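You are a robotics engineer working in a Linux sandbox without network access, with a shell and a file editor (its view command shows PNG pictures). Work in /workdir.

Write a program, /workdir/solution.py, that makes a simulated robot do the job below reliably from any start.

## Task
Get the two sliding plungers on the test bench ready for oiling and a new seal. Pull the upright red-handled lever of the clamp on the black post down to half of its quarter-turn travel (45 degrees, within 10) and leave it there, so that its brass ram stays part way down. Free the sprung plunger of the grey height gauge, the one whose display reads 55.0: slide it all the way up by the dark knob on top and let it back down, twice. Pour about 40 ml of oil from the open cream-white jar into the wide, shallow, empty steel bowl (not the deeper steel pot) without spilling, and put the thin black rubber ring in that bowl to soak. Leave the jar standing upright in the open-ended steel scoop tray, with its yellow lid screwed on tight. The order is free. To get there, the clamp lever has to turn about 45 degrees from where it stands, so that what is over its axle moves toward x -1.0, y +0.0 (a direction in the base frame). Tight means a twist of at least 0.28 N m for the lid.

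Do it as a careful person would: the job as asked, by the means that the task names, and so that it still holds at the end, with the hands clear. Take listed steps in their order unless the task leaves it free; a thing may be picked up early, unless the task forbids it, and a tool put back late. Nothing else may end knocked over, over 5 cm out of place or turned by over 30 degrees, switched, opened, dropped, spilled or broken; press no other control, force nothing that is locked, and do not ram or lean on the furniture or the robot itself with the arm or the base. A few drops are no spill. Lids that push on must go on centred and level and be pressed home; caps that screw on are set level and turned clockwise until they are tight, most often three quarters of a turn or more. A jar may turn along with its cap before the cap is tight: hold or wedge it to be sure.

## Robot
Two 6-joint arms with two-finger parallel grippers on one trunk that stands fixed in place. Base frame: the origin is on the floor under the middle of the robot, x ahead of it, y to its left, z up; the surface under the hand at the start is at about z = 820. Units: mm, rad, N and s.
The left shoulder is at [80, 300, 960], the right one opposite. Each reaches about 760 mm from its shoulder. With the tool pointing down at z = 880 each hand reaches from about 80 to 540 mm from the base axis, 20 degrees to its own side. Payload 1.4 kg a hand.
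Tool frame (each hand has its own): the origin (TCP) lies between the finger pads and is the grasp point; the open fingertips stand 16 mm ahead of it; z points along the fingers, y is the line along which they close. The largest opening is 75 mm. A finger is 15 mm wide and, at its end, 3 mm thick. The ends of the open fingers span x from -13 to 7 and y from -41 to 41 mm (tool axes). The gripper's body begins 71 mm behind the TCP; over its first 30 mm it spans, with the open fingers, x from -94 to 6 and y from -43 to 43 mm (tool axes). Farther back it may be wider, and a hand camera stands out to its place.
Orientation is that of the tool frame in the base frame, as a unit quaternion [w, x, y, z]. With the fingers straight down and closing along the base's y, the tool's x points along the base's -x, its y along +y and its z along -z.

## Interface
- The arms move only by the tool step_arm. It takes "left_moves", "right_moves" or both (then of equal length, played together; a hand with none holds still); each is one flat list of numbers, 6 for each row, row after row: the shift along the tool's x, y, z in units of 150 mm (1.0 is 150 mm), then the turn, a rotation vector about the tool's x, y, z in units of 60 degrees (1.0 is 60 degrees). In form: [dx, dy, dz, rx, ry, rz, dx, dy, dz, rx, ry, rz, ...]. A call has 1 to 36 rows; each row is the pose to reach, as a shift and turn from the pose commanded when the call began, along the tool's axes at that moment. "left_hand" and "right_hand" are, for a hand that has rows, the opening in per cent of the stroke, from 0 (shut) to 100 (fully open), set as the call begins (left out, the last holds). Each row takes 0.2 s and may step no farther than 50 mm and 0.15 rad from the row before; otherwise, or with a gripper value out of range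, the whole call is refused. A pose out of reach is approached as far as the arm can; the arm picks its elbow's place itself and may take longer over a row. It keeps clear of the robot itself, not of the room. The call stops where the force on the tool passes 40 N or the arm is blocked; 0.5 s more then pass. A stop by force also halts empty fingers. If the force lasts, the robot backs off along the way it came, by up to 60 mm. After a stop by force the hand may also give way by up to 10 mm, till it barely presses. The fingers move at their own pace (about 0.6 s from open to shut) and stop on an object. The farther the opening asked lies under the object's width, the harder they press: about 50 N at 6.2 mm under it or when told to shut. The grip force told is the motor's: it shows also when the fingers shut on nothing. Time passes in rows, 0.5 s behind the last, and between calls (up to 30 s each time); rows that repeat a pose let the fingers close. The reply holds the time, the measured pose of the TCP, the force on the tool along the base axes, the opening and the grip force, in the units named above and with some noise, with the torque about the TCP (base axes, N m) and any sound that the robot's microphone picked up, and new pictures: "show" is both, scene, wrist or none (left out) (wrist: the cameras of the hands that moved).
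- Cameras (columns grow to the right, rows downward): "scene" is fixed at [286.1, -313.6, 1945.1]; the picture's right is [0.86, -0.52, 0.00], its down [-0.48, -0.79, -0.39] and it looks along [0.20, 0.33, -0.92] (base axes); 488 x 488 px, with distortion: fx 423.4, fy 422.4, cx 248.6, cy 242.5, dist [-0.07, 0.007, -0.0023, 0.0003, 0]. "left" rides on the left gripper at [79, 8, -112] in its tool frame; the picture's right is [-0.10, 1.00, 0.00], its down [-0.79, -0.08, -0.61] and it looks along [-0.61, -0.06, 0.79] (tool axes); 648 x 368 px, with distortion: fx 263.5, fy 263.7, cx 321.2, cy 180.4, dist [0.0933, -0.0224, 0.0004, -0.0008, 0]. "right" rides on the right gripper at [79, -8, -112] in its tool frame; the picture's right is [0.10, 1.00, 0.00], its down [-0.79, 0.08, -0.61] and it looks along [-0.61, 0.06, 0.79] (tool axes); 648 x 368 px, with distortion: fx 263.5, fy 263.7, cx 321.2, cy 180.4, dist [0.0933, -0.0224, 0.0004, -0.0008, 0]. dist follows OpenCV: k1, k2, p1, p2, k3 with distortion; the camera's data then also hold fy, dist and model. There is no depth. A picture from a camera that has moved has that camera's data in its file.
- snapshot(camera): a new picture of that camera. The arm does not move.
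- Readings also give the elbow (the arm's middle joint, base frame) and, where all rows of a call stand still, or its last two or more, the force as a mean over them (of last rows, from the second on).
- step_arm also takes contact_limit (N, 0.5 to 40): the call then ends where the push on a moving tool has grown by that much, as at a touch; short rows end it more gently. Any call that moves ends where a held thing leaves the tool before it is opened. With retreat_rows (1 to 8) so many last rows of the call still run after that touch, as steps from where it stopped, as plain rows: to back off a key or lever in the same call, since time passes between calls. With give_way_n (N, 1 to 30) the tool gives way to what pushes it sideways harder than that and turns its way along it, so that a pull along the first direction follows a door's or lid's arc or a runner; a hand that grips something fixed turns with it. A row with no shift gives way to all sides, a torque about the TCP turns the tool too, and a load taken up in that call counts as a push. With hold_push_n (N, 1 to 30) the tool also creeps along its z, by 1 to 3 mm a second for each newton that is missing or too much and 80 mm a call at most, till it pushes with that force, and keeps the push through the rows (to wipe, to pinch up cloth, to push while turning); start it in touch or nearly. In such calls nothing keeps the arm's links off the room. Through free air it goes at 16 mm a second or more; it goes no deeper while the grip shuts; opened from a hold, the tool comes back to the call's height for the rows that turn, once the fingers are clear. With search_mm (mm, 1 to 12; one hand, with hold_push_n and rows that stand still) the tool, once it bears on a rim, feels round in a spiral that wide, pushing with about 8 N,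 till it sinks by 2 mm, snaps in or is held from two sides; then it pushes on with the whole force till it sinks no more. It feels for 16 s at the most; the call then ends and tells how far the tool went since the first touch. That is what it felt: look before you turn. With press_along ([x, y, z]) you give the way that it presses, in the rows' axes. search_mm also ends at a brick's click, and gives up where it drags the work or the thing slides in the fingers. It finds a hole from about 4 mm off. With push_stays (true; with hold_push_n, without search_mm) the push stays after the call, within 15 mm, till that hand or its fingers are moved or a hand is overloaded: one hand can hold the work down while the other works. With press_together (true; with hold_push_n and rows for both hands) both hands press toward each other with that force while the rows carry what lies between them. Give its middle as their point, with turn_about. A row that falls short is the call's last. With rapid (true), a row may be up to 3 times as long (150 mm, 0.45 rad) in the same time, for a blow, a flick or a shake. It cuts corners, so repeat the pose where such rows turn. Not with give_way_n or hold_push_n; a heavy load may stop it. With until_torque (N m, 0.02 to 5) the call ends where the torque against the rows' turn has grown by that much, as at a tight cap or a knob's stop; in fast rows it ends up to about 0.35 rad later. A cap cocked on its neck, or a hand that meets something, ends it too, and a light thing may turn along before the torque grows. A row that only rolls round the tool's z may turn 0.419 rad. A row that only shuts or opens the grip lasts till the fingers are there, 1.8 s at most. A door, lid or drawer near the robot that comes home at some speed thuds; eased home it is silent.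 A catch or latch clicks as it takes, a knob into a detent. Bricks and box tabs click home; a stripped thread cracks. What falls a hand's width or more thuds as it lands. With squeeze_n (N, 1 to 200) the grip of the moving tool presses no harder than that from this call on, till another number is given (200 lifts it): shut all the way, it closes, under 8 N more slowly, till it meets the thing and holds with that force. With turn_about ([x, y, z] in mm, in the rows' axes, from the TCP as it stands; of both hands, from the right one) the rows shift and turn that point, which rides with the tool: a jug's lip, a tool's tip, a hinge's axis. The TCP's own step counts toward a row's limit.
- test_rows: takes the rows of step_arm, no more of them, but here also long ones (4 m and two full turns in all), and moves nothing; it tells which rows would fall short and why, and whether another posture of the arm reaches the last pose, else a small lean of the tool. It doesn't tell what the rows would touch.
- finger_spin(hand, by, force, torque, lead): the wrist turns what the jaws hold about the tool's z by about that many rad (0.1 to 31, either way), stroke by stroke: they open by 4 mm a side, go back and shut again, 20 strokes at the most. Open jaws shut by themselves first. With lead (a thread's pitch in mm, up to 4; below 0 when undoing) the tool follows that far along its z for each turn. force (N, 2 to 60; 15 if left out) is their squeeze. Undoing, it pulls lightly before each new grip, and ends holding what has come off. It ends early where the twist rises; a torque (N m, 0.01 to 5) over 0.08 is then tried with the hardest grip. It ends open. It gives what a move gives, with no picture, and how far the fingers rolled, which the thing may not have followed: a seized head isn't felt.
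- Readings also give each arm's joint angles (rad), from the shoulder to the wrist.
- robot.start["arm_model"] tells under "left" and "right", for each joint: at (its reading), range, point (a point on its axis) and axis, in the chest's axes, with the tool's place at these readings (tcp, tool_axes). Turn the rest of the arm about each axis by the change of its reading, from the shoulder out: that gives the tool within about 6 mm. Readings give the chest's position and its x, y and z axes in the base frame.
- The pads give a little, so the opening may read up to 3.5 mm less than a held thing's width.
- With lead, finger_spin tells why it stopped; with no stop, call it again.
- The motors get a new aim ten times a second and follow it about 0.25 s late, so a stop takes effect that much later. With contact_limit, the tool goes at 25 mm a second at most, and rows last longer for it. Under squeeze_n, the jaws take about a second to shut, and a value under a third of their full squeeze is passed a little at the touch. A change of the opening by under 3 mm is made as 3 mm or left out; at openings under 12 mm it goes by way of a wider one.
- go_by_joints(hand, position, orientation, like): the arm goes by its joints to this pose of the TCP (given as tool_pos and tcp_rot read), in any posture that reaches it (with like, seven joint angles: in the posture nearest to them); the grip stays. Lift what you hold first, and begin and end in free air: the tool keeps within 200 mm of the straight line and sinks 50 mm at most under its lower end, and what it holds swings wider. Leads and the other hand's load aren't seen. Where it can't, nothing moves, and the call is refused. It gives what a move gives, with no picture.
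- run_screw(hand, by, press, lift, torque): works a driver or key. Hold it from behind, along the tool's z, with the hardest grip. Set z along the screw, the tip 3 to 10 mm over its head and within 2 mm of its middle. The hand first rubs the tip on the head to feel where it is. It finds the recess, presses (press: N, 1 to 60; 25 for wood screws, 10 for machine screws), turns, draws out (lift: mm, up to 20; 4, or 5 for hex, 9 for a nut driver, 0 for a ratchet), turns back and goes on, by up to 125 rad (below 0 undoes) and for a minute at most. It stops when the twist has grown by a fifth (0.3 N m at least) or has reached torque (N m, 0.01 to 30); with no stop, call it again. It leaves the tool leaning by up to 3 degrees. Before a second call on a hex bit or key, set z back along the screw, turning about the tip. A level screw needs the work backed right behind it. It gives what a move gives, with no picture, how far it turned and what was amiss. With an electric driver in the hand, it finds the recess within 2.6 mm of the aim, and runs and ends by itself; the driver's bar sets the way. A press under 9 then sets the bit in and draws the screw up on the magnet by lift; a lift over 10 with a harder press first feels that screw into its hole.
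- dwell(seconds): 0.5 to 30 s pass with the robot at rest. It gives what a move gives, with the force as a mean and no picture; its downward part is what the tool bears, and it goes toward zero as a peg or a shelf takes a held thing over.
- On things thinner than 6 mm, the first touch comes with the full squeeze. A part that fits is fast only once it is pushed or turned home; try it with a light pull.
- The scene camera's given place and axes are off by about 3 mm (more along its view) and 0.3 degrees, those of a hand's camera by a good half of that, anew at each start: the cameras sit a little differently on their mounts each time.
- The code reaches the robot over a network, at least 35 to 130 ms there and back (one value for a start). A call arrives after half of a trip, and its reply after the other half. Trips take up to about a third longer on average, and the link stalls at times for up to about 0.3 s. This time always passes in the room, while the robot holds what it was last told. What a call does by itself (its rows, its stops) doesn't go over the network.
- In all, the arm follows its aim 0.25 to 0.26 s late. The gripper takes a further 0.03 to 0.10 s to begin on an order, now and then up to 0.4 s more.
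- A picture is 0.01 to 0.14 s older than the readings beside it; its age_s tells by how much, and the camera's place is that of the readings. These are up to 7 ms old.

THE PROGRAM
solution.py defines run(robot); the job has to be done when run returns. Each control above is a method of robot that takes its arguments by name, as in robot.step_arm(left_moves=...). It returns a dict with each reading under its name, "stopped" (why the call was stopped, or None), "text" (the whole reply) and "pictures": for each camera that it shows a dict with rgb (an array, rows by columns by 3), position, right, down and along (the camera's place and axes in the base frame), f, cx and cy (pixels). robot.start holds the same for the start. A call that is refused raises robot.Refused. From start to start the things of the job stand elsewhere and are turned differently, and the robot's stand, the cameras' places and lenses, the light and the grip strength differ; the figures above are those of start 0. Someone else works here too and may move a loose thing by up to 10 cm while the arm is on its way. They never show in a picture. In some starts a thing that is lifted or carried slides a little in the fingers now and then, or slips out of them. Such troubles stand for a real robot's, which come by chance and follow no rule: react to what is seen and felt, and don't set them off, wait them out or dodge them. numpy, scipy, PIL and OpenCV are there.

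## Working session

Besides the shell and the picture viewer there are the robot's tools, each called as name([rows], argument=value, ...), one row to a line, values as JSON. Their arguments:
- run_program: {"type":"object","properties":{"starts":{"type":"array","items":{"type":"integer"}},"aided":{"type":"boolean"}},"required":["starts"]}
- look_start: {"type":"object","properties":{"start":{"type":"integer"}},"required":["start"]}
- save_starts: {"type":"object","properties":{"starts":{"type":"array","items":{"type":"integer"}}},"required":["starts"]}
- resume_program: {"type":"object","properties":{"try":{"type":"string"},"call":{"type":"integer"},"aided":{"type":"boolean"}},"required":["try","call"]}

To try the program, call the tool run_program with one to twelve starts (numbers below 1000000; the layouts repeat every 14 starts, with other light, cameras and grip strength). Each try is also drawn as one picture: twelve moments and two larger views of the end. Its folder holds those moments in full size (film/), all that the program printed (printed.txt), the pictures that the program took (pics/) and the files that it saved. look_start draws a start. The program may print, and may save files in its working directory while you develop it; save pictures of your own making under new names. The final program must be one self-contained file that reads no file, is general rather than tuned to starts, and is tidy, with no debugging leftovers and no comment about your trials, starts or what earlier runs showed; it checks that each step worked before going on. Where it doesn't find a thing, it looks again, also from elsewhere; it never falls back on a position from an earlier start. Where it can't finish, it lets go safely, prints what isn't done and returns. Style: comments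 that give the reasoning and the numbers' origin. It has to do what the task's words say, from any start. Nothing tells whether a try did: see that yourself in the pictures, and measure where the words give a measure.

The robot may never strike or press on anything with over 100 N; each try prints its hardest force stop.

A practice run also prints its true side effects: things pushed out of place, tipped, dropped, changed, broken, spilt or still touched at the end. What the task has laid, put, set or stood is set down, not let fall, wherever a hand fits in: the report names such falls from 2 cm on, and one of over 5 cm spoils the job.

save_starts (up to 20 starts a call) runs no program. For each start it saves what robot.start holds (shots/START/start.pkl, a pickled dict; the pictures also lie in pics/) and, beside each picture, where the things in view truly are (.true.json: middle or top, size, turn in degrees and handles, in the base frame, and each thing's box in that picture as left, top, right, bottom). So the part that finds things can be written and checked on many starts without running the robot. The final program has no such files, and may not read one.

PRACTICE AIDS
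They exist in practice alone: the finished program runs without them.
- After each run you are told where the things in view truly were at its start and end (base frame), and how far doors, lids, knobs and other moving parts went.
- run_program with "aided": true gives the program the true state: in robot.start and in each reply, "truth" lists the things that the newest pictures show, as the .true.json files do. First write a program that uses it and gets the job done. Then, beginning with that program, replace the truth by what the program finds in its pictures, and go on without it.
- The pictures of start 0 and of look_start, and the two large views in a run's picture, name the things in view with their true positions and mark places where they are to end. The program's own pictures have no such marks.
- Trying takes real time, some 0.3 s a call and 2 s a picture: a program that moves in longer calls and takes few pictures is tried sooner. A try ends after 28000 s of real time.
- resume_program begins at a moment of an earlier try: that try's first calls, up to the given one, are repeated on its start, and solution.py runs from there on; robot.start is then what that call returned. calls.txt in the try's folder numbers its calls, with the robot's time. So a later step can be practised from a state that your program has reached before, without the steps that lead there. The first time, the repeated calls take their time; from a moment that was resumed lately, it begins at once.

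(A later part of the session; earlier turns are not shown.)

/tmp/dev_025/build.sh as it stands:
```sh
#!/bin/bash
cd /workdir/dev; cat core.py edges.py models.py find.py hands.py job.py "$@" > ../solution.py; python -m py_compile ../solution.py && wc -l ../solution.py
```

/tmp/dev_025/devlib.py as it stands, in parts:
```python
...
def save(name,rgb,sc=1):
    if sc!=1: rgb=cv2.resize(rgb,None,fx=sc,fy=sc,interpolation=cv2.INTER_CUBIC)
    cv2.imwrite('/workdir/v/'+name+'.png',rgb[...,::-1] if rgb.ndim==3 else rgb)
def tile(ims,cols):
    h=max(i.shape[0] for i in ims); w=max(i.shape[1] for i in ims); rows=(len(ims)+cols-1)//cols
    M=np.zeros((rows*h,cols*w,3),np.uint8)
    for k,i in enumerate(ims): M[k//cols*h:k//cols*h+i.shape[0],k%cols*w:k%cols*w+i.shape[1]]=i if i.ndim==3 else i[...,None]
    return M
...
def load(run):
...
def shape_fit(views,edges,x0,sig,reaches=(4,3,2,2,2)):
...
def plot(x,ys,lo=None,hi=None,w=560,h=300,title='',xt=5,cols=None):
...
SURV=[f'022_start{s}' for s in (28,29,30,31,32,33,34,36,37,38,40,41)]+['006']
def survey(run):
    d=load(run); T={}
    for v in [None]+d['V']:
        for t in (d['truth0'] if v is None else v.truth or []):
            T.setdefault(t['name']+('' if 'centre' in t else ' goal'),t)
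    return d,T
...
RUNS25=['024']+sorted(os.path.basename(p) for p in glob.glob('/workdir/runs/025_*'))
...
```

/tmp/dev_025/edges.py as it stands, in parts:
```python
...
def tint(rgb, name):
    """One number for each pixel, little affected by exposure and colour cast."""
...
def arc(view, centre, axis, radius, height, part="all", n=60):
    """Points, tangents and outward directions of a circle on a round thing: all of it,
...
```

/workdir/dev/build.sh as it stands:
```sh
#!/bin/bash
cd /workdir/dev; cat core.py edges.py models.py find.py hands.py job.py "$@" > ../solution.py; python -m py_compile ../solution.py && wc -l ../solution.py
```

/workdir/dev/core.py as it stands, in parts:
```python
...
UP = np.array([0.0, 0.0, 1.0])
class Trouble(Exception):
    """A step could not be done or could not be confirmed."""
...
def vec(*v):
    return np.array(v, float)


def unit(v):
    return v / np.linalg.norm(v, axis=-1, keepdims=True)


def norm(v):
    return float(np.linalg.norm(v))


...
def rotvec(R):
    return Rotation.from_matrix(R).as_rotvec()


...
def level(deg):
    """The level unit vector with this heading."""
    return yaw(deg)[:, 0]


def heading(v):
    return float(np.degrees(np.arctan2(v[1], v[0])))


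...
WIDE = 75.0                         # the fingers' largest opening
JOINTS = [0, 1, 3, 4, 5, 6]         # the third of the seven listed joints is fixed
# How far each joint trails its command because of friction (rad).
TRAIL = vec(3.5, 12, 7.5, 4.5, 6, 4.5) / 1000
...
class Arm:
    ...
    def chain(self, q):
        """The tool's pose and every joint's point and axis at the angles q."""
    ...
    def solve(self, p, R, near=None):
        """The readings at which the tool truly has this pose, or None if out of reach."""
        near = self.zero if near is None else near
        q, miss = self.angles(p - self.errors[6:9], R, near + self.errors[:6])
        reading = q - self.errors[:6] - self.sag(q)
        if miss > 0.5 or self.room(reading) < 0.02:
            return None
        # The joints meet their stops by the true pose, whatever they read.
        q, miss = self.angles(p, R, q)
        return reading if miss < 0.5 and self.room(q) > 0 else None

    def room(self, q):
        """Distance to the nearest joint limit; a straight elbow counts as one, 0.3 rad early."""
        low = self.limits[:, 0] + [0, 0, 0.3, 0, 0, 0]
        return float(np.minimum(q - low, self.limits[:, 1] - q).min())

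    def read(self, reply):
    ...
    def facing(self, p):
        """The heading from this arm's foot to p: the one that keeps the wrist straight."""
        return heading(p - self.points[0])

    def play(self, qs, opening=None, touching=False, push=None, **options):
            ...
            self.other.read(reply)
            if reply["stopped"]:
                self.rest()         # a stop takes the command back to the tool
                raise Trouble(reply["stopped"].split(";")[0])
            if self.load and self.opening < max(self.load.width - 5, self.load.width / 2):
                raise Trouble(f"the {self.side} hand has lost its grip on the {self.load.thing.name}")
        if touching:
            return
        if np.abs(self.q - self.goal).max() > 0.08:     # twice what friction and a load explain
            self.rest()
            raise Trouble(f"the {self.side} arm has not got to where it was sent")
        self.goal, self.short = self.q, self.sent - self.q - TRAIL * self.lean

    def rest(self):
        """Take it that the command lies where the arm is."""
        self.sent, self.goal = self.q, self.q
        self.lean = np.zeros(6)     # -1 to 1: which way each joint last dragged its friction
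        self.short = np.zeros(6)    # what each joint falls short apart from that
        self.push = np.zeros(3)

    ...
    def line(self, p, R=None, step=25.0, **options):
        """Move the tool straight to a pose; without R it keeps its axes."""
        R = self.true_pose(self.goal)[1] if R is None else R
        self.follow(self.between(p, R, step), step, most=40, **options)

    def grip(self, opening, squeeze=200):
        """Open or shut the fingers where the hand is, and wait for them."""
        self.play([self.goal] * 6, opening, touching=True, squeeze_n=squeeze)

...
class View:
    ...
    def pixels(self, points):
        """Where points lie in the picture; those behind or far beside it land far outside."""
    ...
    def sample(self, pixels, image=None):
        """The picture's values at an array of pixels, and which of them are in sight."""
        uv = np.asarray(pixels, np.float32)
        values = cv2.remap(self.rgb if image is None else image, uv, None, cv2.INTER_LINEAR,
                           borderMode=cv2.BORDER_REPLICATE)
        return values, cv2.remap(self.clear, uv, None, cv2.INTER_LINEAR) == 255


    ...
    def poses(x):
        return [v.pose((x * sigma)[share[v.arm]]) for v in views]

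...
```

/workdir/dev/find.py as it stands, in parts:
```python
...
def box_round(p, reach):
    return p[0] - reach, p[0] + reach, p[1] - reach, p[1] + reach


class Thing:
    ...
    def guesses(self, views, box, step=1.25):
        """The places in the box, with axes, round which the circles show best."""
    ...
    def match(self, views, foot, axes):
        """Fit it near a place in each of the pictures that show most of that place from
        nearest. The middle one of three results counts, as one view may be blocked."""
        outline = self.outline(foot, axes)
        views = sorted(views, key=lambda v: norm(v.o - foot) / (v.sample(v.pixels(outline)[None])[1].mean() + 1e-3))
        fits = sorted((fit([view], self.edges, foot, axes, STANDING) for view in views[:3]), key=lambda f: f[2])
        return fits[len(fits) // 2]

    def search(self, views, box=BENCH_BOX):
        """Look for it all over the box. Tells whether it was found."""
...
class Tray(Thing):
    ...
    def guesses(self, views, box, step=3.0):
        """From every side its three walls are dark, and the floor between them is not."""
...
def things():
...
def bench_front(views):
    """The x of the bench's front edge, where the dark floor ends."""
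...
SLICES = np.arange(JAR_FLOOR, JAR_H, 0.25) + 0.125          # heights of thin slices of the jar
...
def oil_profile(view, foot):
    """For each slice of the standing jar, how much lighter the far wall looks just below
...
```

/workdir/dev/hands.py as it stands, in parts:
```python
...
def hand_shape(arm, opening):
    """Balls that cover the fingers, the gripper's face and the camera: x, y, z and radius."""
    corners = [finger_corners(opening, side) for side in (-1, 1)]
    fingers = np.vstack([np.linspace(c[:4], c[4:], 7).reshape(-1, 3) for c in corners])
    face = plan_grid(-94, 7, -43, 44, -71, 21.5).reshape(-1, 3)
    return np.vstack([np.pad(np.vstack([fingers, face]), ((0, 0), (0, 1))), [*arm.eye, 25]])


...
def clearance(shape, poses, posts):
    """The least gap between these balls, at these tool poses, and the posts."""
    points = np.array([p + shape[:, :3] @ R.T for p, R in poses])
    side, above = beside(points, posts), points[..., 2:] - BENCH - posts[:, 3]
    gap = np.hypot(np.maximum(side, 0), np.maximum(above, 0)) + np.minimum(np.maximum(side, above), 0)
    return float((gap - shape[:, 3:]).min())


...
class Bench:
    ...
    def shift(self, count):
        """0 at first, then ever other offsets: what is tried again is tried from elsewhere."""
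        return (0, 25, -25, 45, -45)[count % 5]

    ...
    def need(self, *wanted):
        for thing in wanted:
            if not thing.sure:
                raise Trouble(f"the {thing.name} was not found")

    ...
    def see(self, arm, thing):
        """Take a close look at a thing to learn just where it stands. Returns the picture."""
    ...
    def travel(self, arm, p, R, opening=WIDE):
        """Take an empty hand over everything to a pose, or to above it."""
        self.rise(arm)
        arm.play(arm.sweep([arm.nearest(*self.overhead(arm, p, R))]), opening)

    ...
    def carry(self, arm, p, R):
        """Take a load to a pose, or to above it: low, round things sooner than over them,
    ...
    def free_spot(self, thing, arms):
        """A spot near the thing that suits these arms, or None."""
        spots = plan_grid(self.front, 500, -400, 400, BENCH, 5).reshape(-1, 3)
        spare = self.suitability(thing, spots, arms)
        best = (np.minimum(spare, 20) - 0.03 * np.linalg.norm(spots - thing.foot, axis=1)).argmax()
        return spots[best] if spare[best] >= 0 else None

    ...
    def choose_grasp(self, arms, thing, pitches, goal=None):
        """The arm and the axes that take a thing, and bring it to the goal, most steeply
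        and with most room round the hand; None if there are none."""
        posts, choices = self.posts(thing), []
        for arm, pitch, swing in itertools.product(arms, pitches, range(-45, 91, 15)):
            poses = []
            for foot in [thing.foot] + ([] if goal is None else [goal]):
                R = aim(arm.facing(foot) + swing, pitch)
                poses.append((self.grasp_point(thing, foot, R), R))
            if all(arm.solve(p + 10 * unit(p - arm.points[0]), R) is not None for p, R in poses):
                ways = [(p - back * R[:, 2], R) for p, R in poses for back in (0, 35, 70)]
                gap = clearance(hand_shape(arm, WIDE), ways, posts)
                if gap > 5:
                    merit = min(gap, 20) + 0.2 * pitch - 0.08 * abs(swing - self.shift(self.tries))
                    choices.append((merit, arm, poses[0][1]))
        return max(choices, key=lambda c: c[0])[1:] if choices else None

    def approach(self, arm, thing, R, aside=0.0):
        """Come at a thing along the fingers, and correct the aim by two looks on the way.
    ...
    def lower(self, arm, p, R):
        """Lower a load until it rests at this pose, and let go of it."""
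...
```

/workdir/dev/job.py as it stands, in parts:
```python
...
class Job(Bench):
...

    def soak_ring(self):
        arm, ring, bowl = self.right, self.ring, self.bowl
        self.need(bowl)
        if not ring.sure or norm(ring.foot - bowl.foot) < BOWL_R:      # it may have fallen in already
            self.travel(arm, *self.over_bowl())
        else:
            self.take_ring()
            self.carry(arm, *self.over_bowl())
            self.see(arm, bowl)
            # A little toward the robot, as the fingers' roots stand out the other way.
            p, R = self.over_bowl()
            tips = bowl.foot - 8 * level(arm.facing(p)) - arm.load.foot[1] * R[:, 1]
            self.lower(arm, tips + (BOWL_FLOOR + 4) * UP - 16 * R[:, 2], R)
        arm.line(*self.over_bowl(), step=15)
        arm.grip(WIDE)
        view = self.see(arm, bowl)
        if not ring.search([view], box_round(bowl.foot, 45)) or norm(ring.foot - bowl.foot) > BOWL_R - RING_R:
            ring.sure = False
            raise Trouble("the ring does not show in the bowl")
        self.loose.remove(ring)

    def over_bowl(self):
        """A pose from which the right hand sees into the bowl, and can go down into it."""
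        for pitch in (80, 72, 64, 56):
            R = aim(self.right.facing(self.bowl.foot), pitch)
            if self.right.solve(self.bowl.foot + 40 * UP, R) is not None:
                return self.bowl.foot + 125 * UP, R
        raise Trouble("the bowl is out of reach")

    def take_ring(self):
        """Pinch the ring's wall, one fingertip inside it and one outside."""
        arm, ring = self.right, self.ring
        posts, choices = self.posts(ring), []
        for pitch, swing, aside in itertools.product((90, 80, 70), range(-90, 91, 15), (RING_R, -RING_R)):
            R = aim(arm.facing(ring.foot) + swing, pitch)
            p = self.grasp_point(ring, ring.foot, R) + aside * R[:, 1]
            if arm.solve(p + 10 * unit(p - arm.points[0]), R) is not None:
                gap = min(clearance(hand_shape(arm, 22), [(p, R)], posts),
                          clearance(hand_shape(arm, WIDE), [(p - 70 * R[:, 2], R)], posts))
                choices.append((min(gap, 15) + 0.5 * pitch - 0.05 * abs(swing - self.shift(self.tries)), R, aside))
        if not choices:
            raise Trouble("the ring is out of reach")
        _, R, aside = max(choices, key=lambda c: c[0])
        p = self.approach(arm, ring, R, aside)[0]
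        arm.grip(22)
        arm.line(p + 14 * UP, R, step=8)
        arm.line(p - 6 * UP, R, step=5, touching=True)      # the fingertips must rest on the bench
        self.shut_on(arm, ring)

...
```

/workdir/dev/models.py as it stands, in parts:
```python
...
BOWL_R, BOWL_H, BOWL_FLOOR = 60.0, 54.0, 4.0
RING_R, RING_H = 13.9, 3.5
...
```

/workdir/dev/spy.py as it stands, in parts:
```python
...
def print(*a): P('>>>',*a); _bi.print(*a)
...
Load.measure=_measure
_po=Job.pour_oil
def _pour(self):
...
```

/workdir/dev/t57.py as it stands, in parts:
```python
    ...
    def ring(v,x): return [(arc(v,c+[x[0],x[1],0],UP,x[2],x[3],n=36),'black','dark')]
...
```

View /workdir/v/a.png

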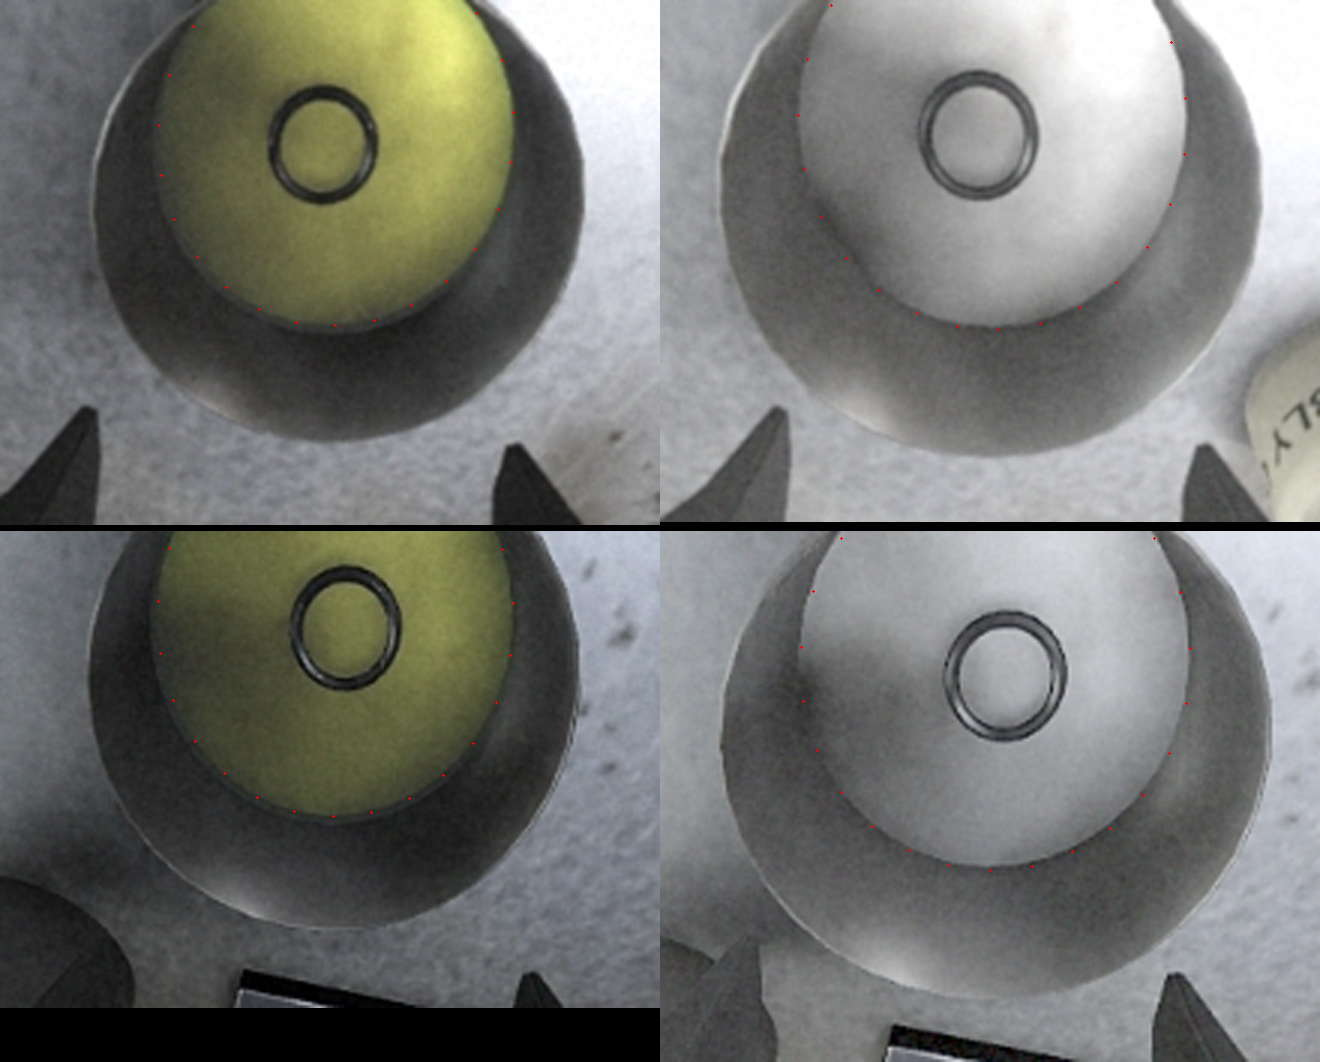

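```bash
cd /workdir/dev; cat > t58.py <<'E'
from devlib import *
ims=[]
H=np.arange(-6,20,.2)
for r in ('026_start43','026_start45','026_start51','026_start52'):
    d=load(r); V=[v for v in d['V'] if v.tag.startswith('bowlpics')]
    F={f['views'][-1]:f for f in d['fits'] if f['name']=='bowl'}
    ys=[];gs=[]
    for v in V:
        v.o=v.o-(F[v.i]['r'][0]-vec(0,0,820)); c=vec(0,0,820)
        x,s=shape_fit([v],lambda v,x:[(arc(v,c+[x[0],x[1],0],UP,51.4,4,'far',90),'yellow','fall')],[0,0],[2,2],(8,5,3,2,2))
        c=c+[*x,0]; aw=heading(c-v.o); sp=np.array([level(aw+a) for a in range(-40,41)])
        W=c+H[:,None,None]*UP+(51.4+.14*(H-4))[:,None,None]*sp
        rgb,seen=v.sample(v.pixels(W)); ys.append(tint(rgb,'yellow').mean(1)); gs.append(tint(rgb,'grey').mean(1))
    ims+= [plot(H,ys,title=r+' yellow',xt=2),plot(H,gs,title='grey',xt=2)]
save('a',tile(ims,2))
E
python t58.py
```

```text
(no output)
```

View /workdir/v/a.png

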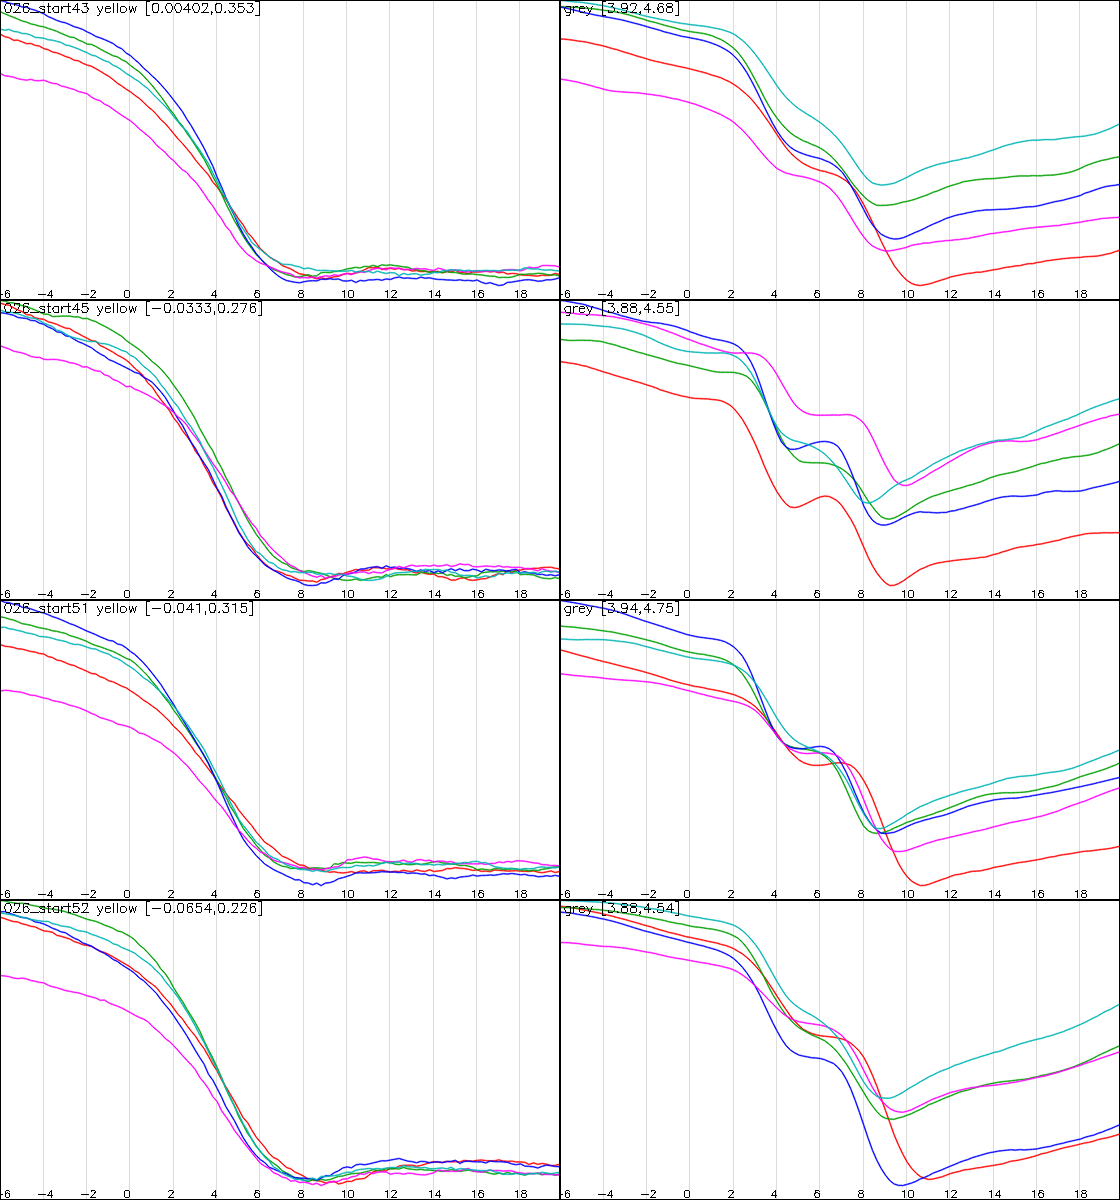

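```bash
cd /workdir/runs; for s in 43 45 52; do echo == $s; grep -E "held" 026_start$s/out.txt | awk '{for(i=1;i<=NF;i++) if($i ~ /^slid=/) printf "%s:%s ",substr($3,1,1),substr($i,6)}'; echo; grep -o "T=.*" 026_start$s/out.txt | tr '\n' ' '; echo; grep -c jar_hangs 026_start$s/out.txt; done; cd ../dev; cat > t59.py <<'E'
from devlib import *
for r in RUNS25+sorted(os.path.basename(p) for p in glob.glob('/workdir/runs/026_*')):
    d=load(r); out=[]
    for f in d['fits']:
        if f['name']=='bowl' and f['tag']=='soak_ring.see':
            v=d['V'][f['views'][-1]]; ring=things()[0]; res=[]
            for g in ring.guesses([v],box_round(f['r'][0],45)):
                foot,_,s=ring.match([v],*g); res.append('%.2f@%d'%(s,norm((foot-f['r'][0])[:2])))
            out.append(' '.join(res))
    print(r,' | '.join(out))
E
python t59.py
```

```text
== 43
j:0.9 j:1.3 j:1.2 j:2.5 j:0.5 j:2.0 j:1.6 j:0.1 j:1.4 j:3.1 j:0.6 j:3.1 j:0.2 l:1.4 l:0.6 l:0.9 l:0.5 c:4.1 c:1.6 c:0.1 c:0.5 c:1.0 c:0.5 c:0.9 c:0.7 c:0.8 c:0.4 c:0.1 
T=0.05/0.03 T=-0.02/0.07 T=0.12/-0.06 T=0.08/-0.03 T=0.10/-0.02 T=0.06/-0.04 T=0.09/-0.01 T=0.07/-0.04 T=0.04/-0.01 T=0.07/-0.04 T=0.00/-0.02 T=0.12/-0.06 T=0.08/-0.01 T=0.16/-0.08 T=0.29/-0.19 T=0.37/-0.26 T=0.37/-0.25 T=0.45/-0.34 T=0.55/-0.41 T=0.60/-0.45 T=0.98/-0.74 
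1
== 45
j:1.8 j:0.8 j:0.1 j:0.3 j:0.7 j:1.0 j:0.6 j:2.7 j:1.2 j:1.7 j:2.5 j:0.3 j:0.7 j:0.8 j:1.1 j:0.8 j:1.7 j:0.5 l:2.1 l:1.0 l:0.3 l:0.1 c:2.7 c:1.0 c:1.0 c:1.2 c:0.6 c:0.4 c:1.6 c:1.2 c:0.5 c:0.2 
T=0.06/-0.04 T=0.02/-0.05 T=0.12/-0.07 T=0.11/-0.03 T=0.08/0.01 T=0.09/0.01 T=0.07/-0.03 T=0.05/0.02 T=0.13/0.02 T=0.06/-0.07 T=0.03/-0.02 T=0.14/-0.15 T=0.11/-0.03 T=0.08/-0.07 T=0.29/-0.18 T=0.32/-0.25 T=0.46/-0.33 T=0.41/-0.41 T=0.52/-0.45 T=0.56/-0.50 T=0.96/-0.80 
1
== 52
j:1.7 j:0.5 j:0.3 j:2.0 j:1.5 j:1.2 j:1.3 j:1.0 j:0.5 j:0.2 j:0.7 j:0.8 j:3.1 j:2.4 j:0.5 j:0.4 j:0.4 l:0.8 l:0.2 l:0.9 l:0.1 c:2.1 c:1.0 c:0.5 c:0.4 c:0.8 c:2.5 c:0.4 c:0.6 c:0.5 c:0.9 
T=0.07/-0.02 T=0.03/-0.03 T=0.09/-0.05 T=0.08/-0.08 T=0.09/-0.09 T=0.11/-0.03 T=0.11/-0.06 T=0.07/-0.03 T=0.03/-0.05 T=0.11/-0.03 T=-0.02/-0.06 T=0.15/-0.10 T=0.13/-0.10 T=0.07/-0.04 T=0.15/-0.12 T=0.31/-0.28 T=0.38/-0.27 T=0.40/-0.30 T=0.51/-0.40 T=0.49/-0.41 T=0.83/-0.63 
1
024 0.14@39 0.14@37 0.10@40 | 0.83@4 0.14@39 0.10@28
025_start42 0.14@38 0.10@39 0.16@36 | 0.86@4 0.14@39 0.14@32
025_start43 0.14@39 0.14@37 0.17@37 | 0.81@5 0.13@33 0.04@39
025_start44 0.11@38 0.17@36 0.16@36 | 0.86@3 0.17@31 0.14@38
025_start45 0.10@39 0.17@39 0.12@37 | 0.75@2 0.14@30 0.14@39
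025_start46 0.11@39 0.19@41 0.11@42 | 0.58@3 0.22@25 0.08@31
025_start47 0.14@39 0.08@39 0.15@36 | 0.78@3 0.12@31 0.11@39
025_start48 0.11@39 0.15@38 0.12@37 | 0.80@6 0.14@35 0.11@39
025_start50 0.13@39 0.08@39 0.16@37 | 0.73@3 0.14@39 0.11@33
025_start51 0.14@37 0.14@38 0.09@37 | 0.81@4 0.11@32 0.14@39
025_start52 0.17@39 0.14@37 0.09@38 | 0.81@4 0.12@31 0.14@39
025_start54 0.07@39 0.08@39 0.14@37 | 0.86@2 0.11@30 0.12@39
025_start55 0.11@39 0.17@37 0.10@37 | 0.83@2 0.16@30 0.13@29
026_start43 0.11@38 0.14@37 0.13@37 | 0.82@6 0.16@35 0.13@28
026_start45 0.10@39 0.14@38 0.18@37 | 0.78@5 0.16@31 0.13@39
026_start51 0.11@38 0.08@37 0.16@37 | 0.83@3 0.13@31 0.09@28
026_start52 0.17@39 0.15@38 0.06@39 | 0.85@2 0.11@30 0.09@39
```

```bash
cd /workdir/dev; python - <<'E'
import re
s=open('core.py').read()
s=s.replace('''        if np.abs(self.q - self.goal).max() > 0.08:     # twice what friction and a load explain
            self.rest()
''','''        (p, R), (aimed, aimed_axes) = self.chain(self.q)[:2], self.chain(self.goal)[:2]
        if norm(p - aimed) > 30 or norm(rotvec(R.T @ aimed_axes)) > 0.08:   # twice what friction and a load explain
            self.rest()
''')
s=s.replace('''        if miss > 0.5 or self.room(reading) < 0.02:
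            return None
''','''        if miss > 0.5 or self.room(reading) < 0.02 or reading[2] < ELBOW:
            return None
''')
s=s.replace('''        """Distance to the nearest joint limit; a straight elbow counts as one, 0.3 rad early."""
        low = self.limits[:, 0] + [0, 0, 0.3, 0, 0, 0]
        return float(np.minimum(q - low, self.limits[:, 1] - q).min())
''','''        """The distance to the nearest joint limit."""
        return float(np.minimum(q - self.limits[:, 0], self.limits[:, 1] - q).min())
''')
s=s.replace('''# How far each joint trails its command''','''ELBOW = 0.45                        # its least bend (rad): a straighter arm's readings can't be trusted
# How far each joint trails its command''')
open('core.py','w').write(s)

s=open('hands.py').read()
s=s.replace('''        """The arm and the axes that take a thing, and bring it to the goal, most steeply
        and with most room round the hand; None if there are none."""''','''        """The arm and the axes that take a thing, and bring it to the goal, most steeply,
        with most room round the hand and with a well bent elbow; None if there are none."""''')
s=s.replace('''            if all(arm.solve(p + 10 * unit(p - arm.points[0]), R) is not None for p, R in poses):
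                ways = [(p - back * R[:, 2], R) for p, R in poses for back in (0, 35, 70)]
                gap = clearance(hand_shape(arm, WIDE), ways, posts)
                if gap > 5:
                    merit = min(gap, 20) + 0.2 * pitch - 0.08 * abs(swing - self.shift(self.tries))
                    choices.append((merit, arm, poses[0][1]))
''','''            qs = [arm.solve(p + 5 * unit(p - arm.points[0]), R) for p, R in poses]
            if all(q is not None for q in qs):
                ways = [(p - back * R[:, 2], R) for p, R in poses for back in (0, 35, 70)]
                gap = clearance(hand_shape(arm, WIDE), ways, posts)
                if gap > 5:
                    merit = (min(gap, 20) + 0.2 * pitch + 20 * min(0.9, *(q[2] for q in qs))
                             - 0.08 * abs(swing - self.shift(self.tries)))
                    choices.append((merit, arm, poses[0][1]))
''')
s=s.replace('''        return spots[best] if spare[best] >= 0 else None''','''        return spots[best] if spare[best] >= -1.5 * self.tries else None''')
open('hands.py','w').write(s)

s=open('job.py').read()
old=s[s.index('    def soak_ring(self):'):s.index('    def over_bowl(self):')]
new='''    def soak_ring(self):
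        arm, ring, bowl = self.right, self.ring, self.bowl
        self.need(bowl)
        if not (self.tries and self.ring_in_bowl()):        # a failed try may have left it there
            self.need(ring)
            self.take_ring()
            self.carry(arm, *self.over_bowl())
            self.see(arm, bowl)
            # A little toward the robot, as the fingers' roots stand out the other way.
            p, R = self.over_bowl()
            tips = bowl.foot - 8 * level(arm.facing(p)) - arm.load.foot[1] * R[:, 1]
            self.lower(arm, tips + (BOWL_FLOOR + 4) * UP - 16 * R[:, 2], R)
            arm.line(p, R, step=15)
            if not self.ring_in_bowl():
                raise Trouble("the ring does not show in the bowl")
        self.loose.remove(ring)

    def ring_in_bowl(self):
        ring, bowl = copy.copy(self.ring), self.bowl
        self.travel(self.right, *self.over_bowl())
        self.right.grip(WIDE)
        view = self.see(self.right, bowl)
        return ring.search([view], box_round(bowl.foot, 45)) and norm(ring.foot - bowl.foot) < BOWL_R - RING_R

'''
s=s.replace(old,new)
s=s.replace("if arm.solve(p + 10 * unit(p - arm.points[0]), R) is not None:","if arm.solve(p + 5 * unit(p - arm.points[0]), R) is not None:")
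open('job.py','w').write(s)
s=open('spy.py').read()
s=s[:s.index('_po=Job.pour_oil')]
open('spy.py','w').write(s)
E
cat > t60.py <<'E'
from devlib import *
for r in sorted(os.path.basename(p) for p in glob.glob('/workdir/runs/026_*')):
    d=load(r); fs=[f for f in d['fits'] if f['name']=='jar' and f['tag'] in('pour_oil.approach.see','pour_oil.see')]
    print(r,[(lambda p:(float(SLICES[np.isfinite(p)].min()),float(SLICES[np.isfinite(p)].max())))(oil_profile(d['V'][f['views'][-1]],f['r'][0])) for f in fs])
E
python t60.py
```

```text
026_start43 [(5.125, 48.625), (5.125, 51.625), (5.125, 60.875), (5.125, 48.125), (5.125, 51.875), (5.125, 60.875)]
026_start45 [(5.125, 49.875), (5.125, 51.625), (5.125, 60.875), (5.125, 48.125), (5.125, 52.875), (5.125, 61.125)]
026_start51 [(5.125, 49.375), (5.125, 51.875), (5.125, 61.625), (5.125, 48.625), (5.125, 52.375), (5.125, 61.875)]
026_start52 [(5.125, 47.625), (5.125, 51.625), (5.125, 61.875), (5.125, 47.375), (5.125, 52.625), (5.125, 61.375)]
```

```bash
cd /workdir/dev; ./build.sh spy.py; cat > t61.py <<'E'
from devlib import *
for r in SURV:
    d,T=survey(r); g=lambda n:(T[n].get('centre') or T[n].get('top'))[:2] if n in T else None
    print(r[-2:],*[(n[:4],g(n)) for n in('rubber o-ring','lid','assembly oil jar','weighing bowl','steel scoop tray goal','gauge lifting knob','clamp lever')],T['steel scoop tray'].get('turn',T['steel scoop tray'].get('yaw')), round(bench_front([v for v in d['V'][:17]])))
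print(T['steel scoop tray'])
E
python t61.py | sed 's/\.0//g'
```

```text
1778 ../solution.py
28 ('rubb', [303, -173]) ('lid', [340, 30]) ('asse', [459, 8]) ('weig', [396, -167]) ('stee', [399, 233]) ('gaug', [620, 60]) ('clam', [638, -258]) 70 220
29 ('rubb', [321, -14]) ('lid', [390, 80]) ('asse', [431, -16]) ('weig', [421, -158]) ('stee', [431, 359]) ('gaug', [670, 110]) ('clam', [688, -208]) 106 260
30 ('rubb', [288, -158]) ('lid', [390, 30]) ('asse', [503, -40]) ('weig', [425, -175]) ('stee', [454, 217]) ('gaug', [670, 60]) ('clam', [688, -258]) 73 260
31 ('rubb', [436, -69]) ('lid', [390, 80]) ('asse', [513, 56]) ('weig', [493, -239]) ('stee', [438, 261]) ('gaug', [670, 110]) ('clam', [688, -208]) 26 266
32 ('rubb', [381, -86]) ('lid', [390, 80]) ('asse', [502, 113]) ('weig', [502, -93]) ('stee', [381, 271]) ('gaug', [670, 110]) ('clam', [688, -208]) -90 264
33 ('rubb', [331, -148]) ('lid', [390, 30]) ('asse', [485, -18]) ('weig', [512, -209]) ('stee', [389, 240]) ('gaug', [670, 60]) ('clam', [688, -258]) -64 260
34 ('rubb', [380, -113]) ('lid', [390, 30]) ('asse', [463, -60]) ('weig', [397, -246]) ('stee', [436, 248]) ('gaug', [670, 60]) ('clam', [688, -258]) 53 264
36 ('rubb', [399, -202]) ('lid', [390, 30]) ('asse', [482, -13]) ('weig', [511, -170]) ('stee', [495, 309]) ('gaug', [670, 60]) ('clam', [688, -258]) 15 264
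37 ('rubb', [300, -41]) ('lid', [390, 30]) ('asse', [495, 9]) ('weig', [419, -183]) ('stee', [426, 193]) ('gaug', [670, 60]) ('clam', [688, -258]) 95 262
38 ('rubb', [350, -151]) ('lid', [340, 30]) ('asse', [448, 10]) ('weig', [453, -181]) ('stee', [416, 228]) ('gaug', [620, 60]) ('clam', [638, -258]) -144 210
40 ('rubb', [385, -212]) ('lid', [390, 30]) ('asse', [453, -46]) ('weig', [503, -203]) ('stee', [353, 206]) ('gaug', [670, 60]) ('clam', [688, -258]) 151 268
41 ('rubb', [487, -155]) ('lid', [390, 30]) ('asse', [503, -18]) ('weig', [365, -199]) ('stee', [484, 190]) ('gaug', [670, 60]) ('clam', [688, -258]) 12 264
06 ('rubb', [304, -89]) ('lid', [390, 80]) ('asse', [519, 50]) ('weig', [462, -121]) ('stee', [395, 268]) ('gaug', [670, 110]) ('clam', [688, -208]) 76 266
{'name': 'steel scoop tray', 'centre': [384, 246, 855], 'size': [172, 151, 70], 'yaw': 76, 'tilt': 0, 'foot_top_z': [820, 890]}
```

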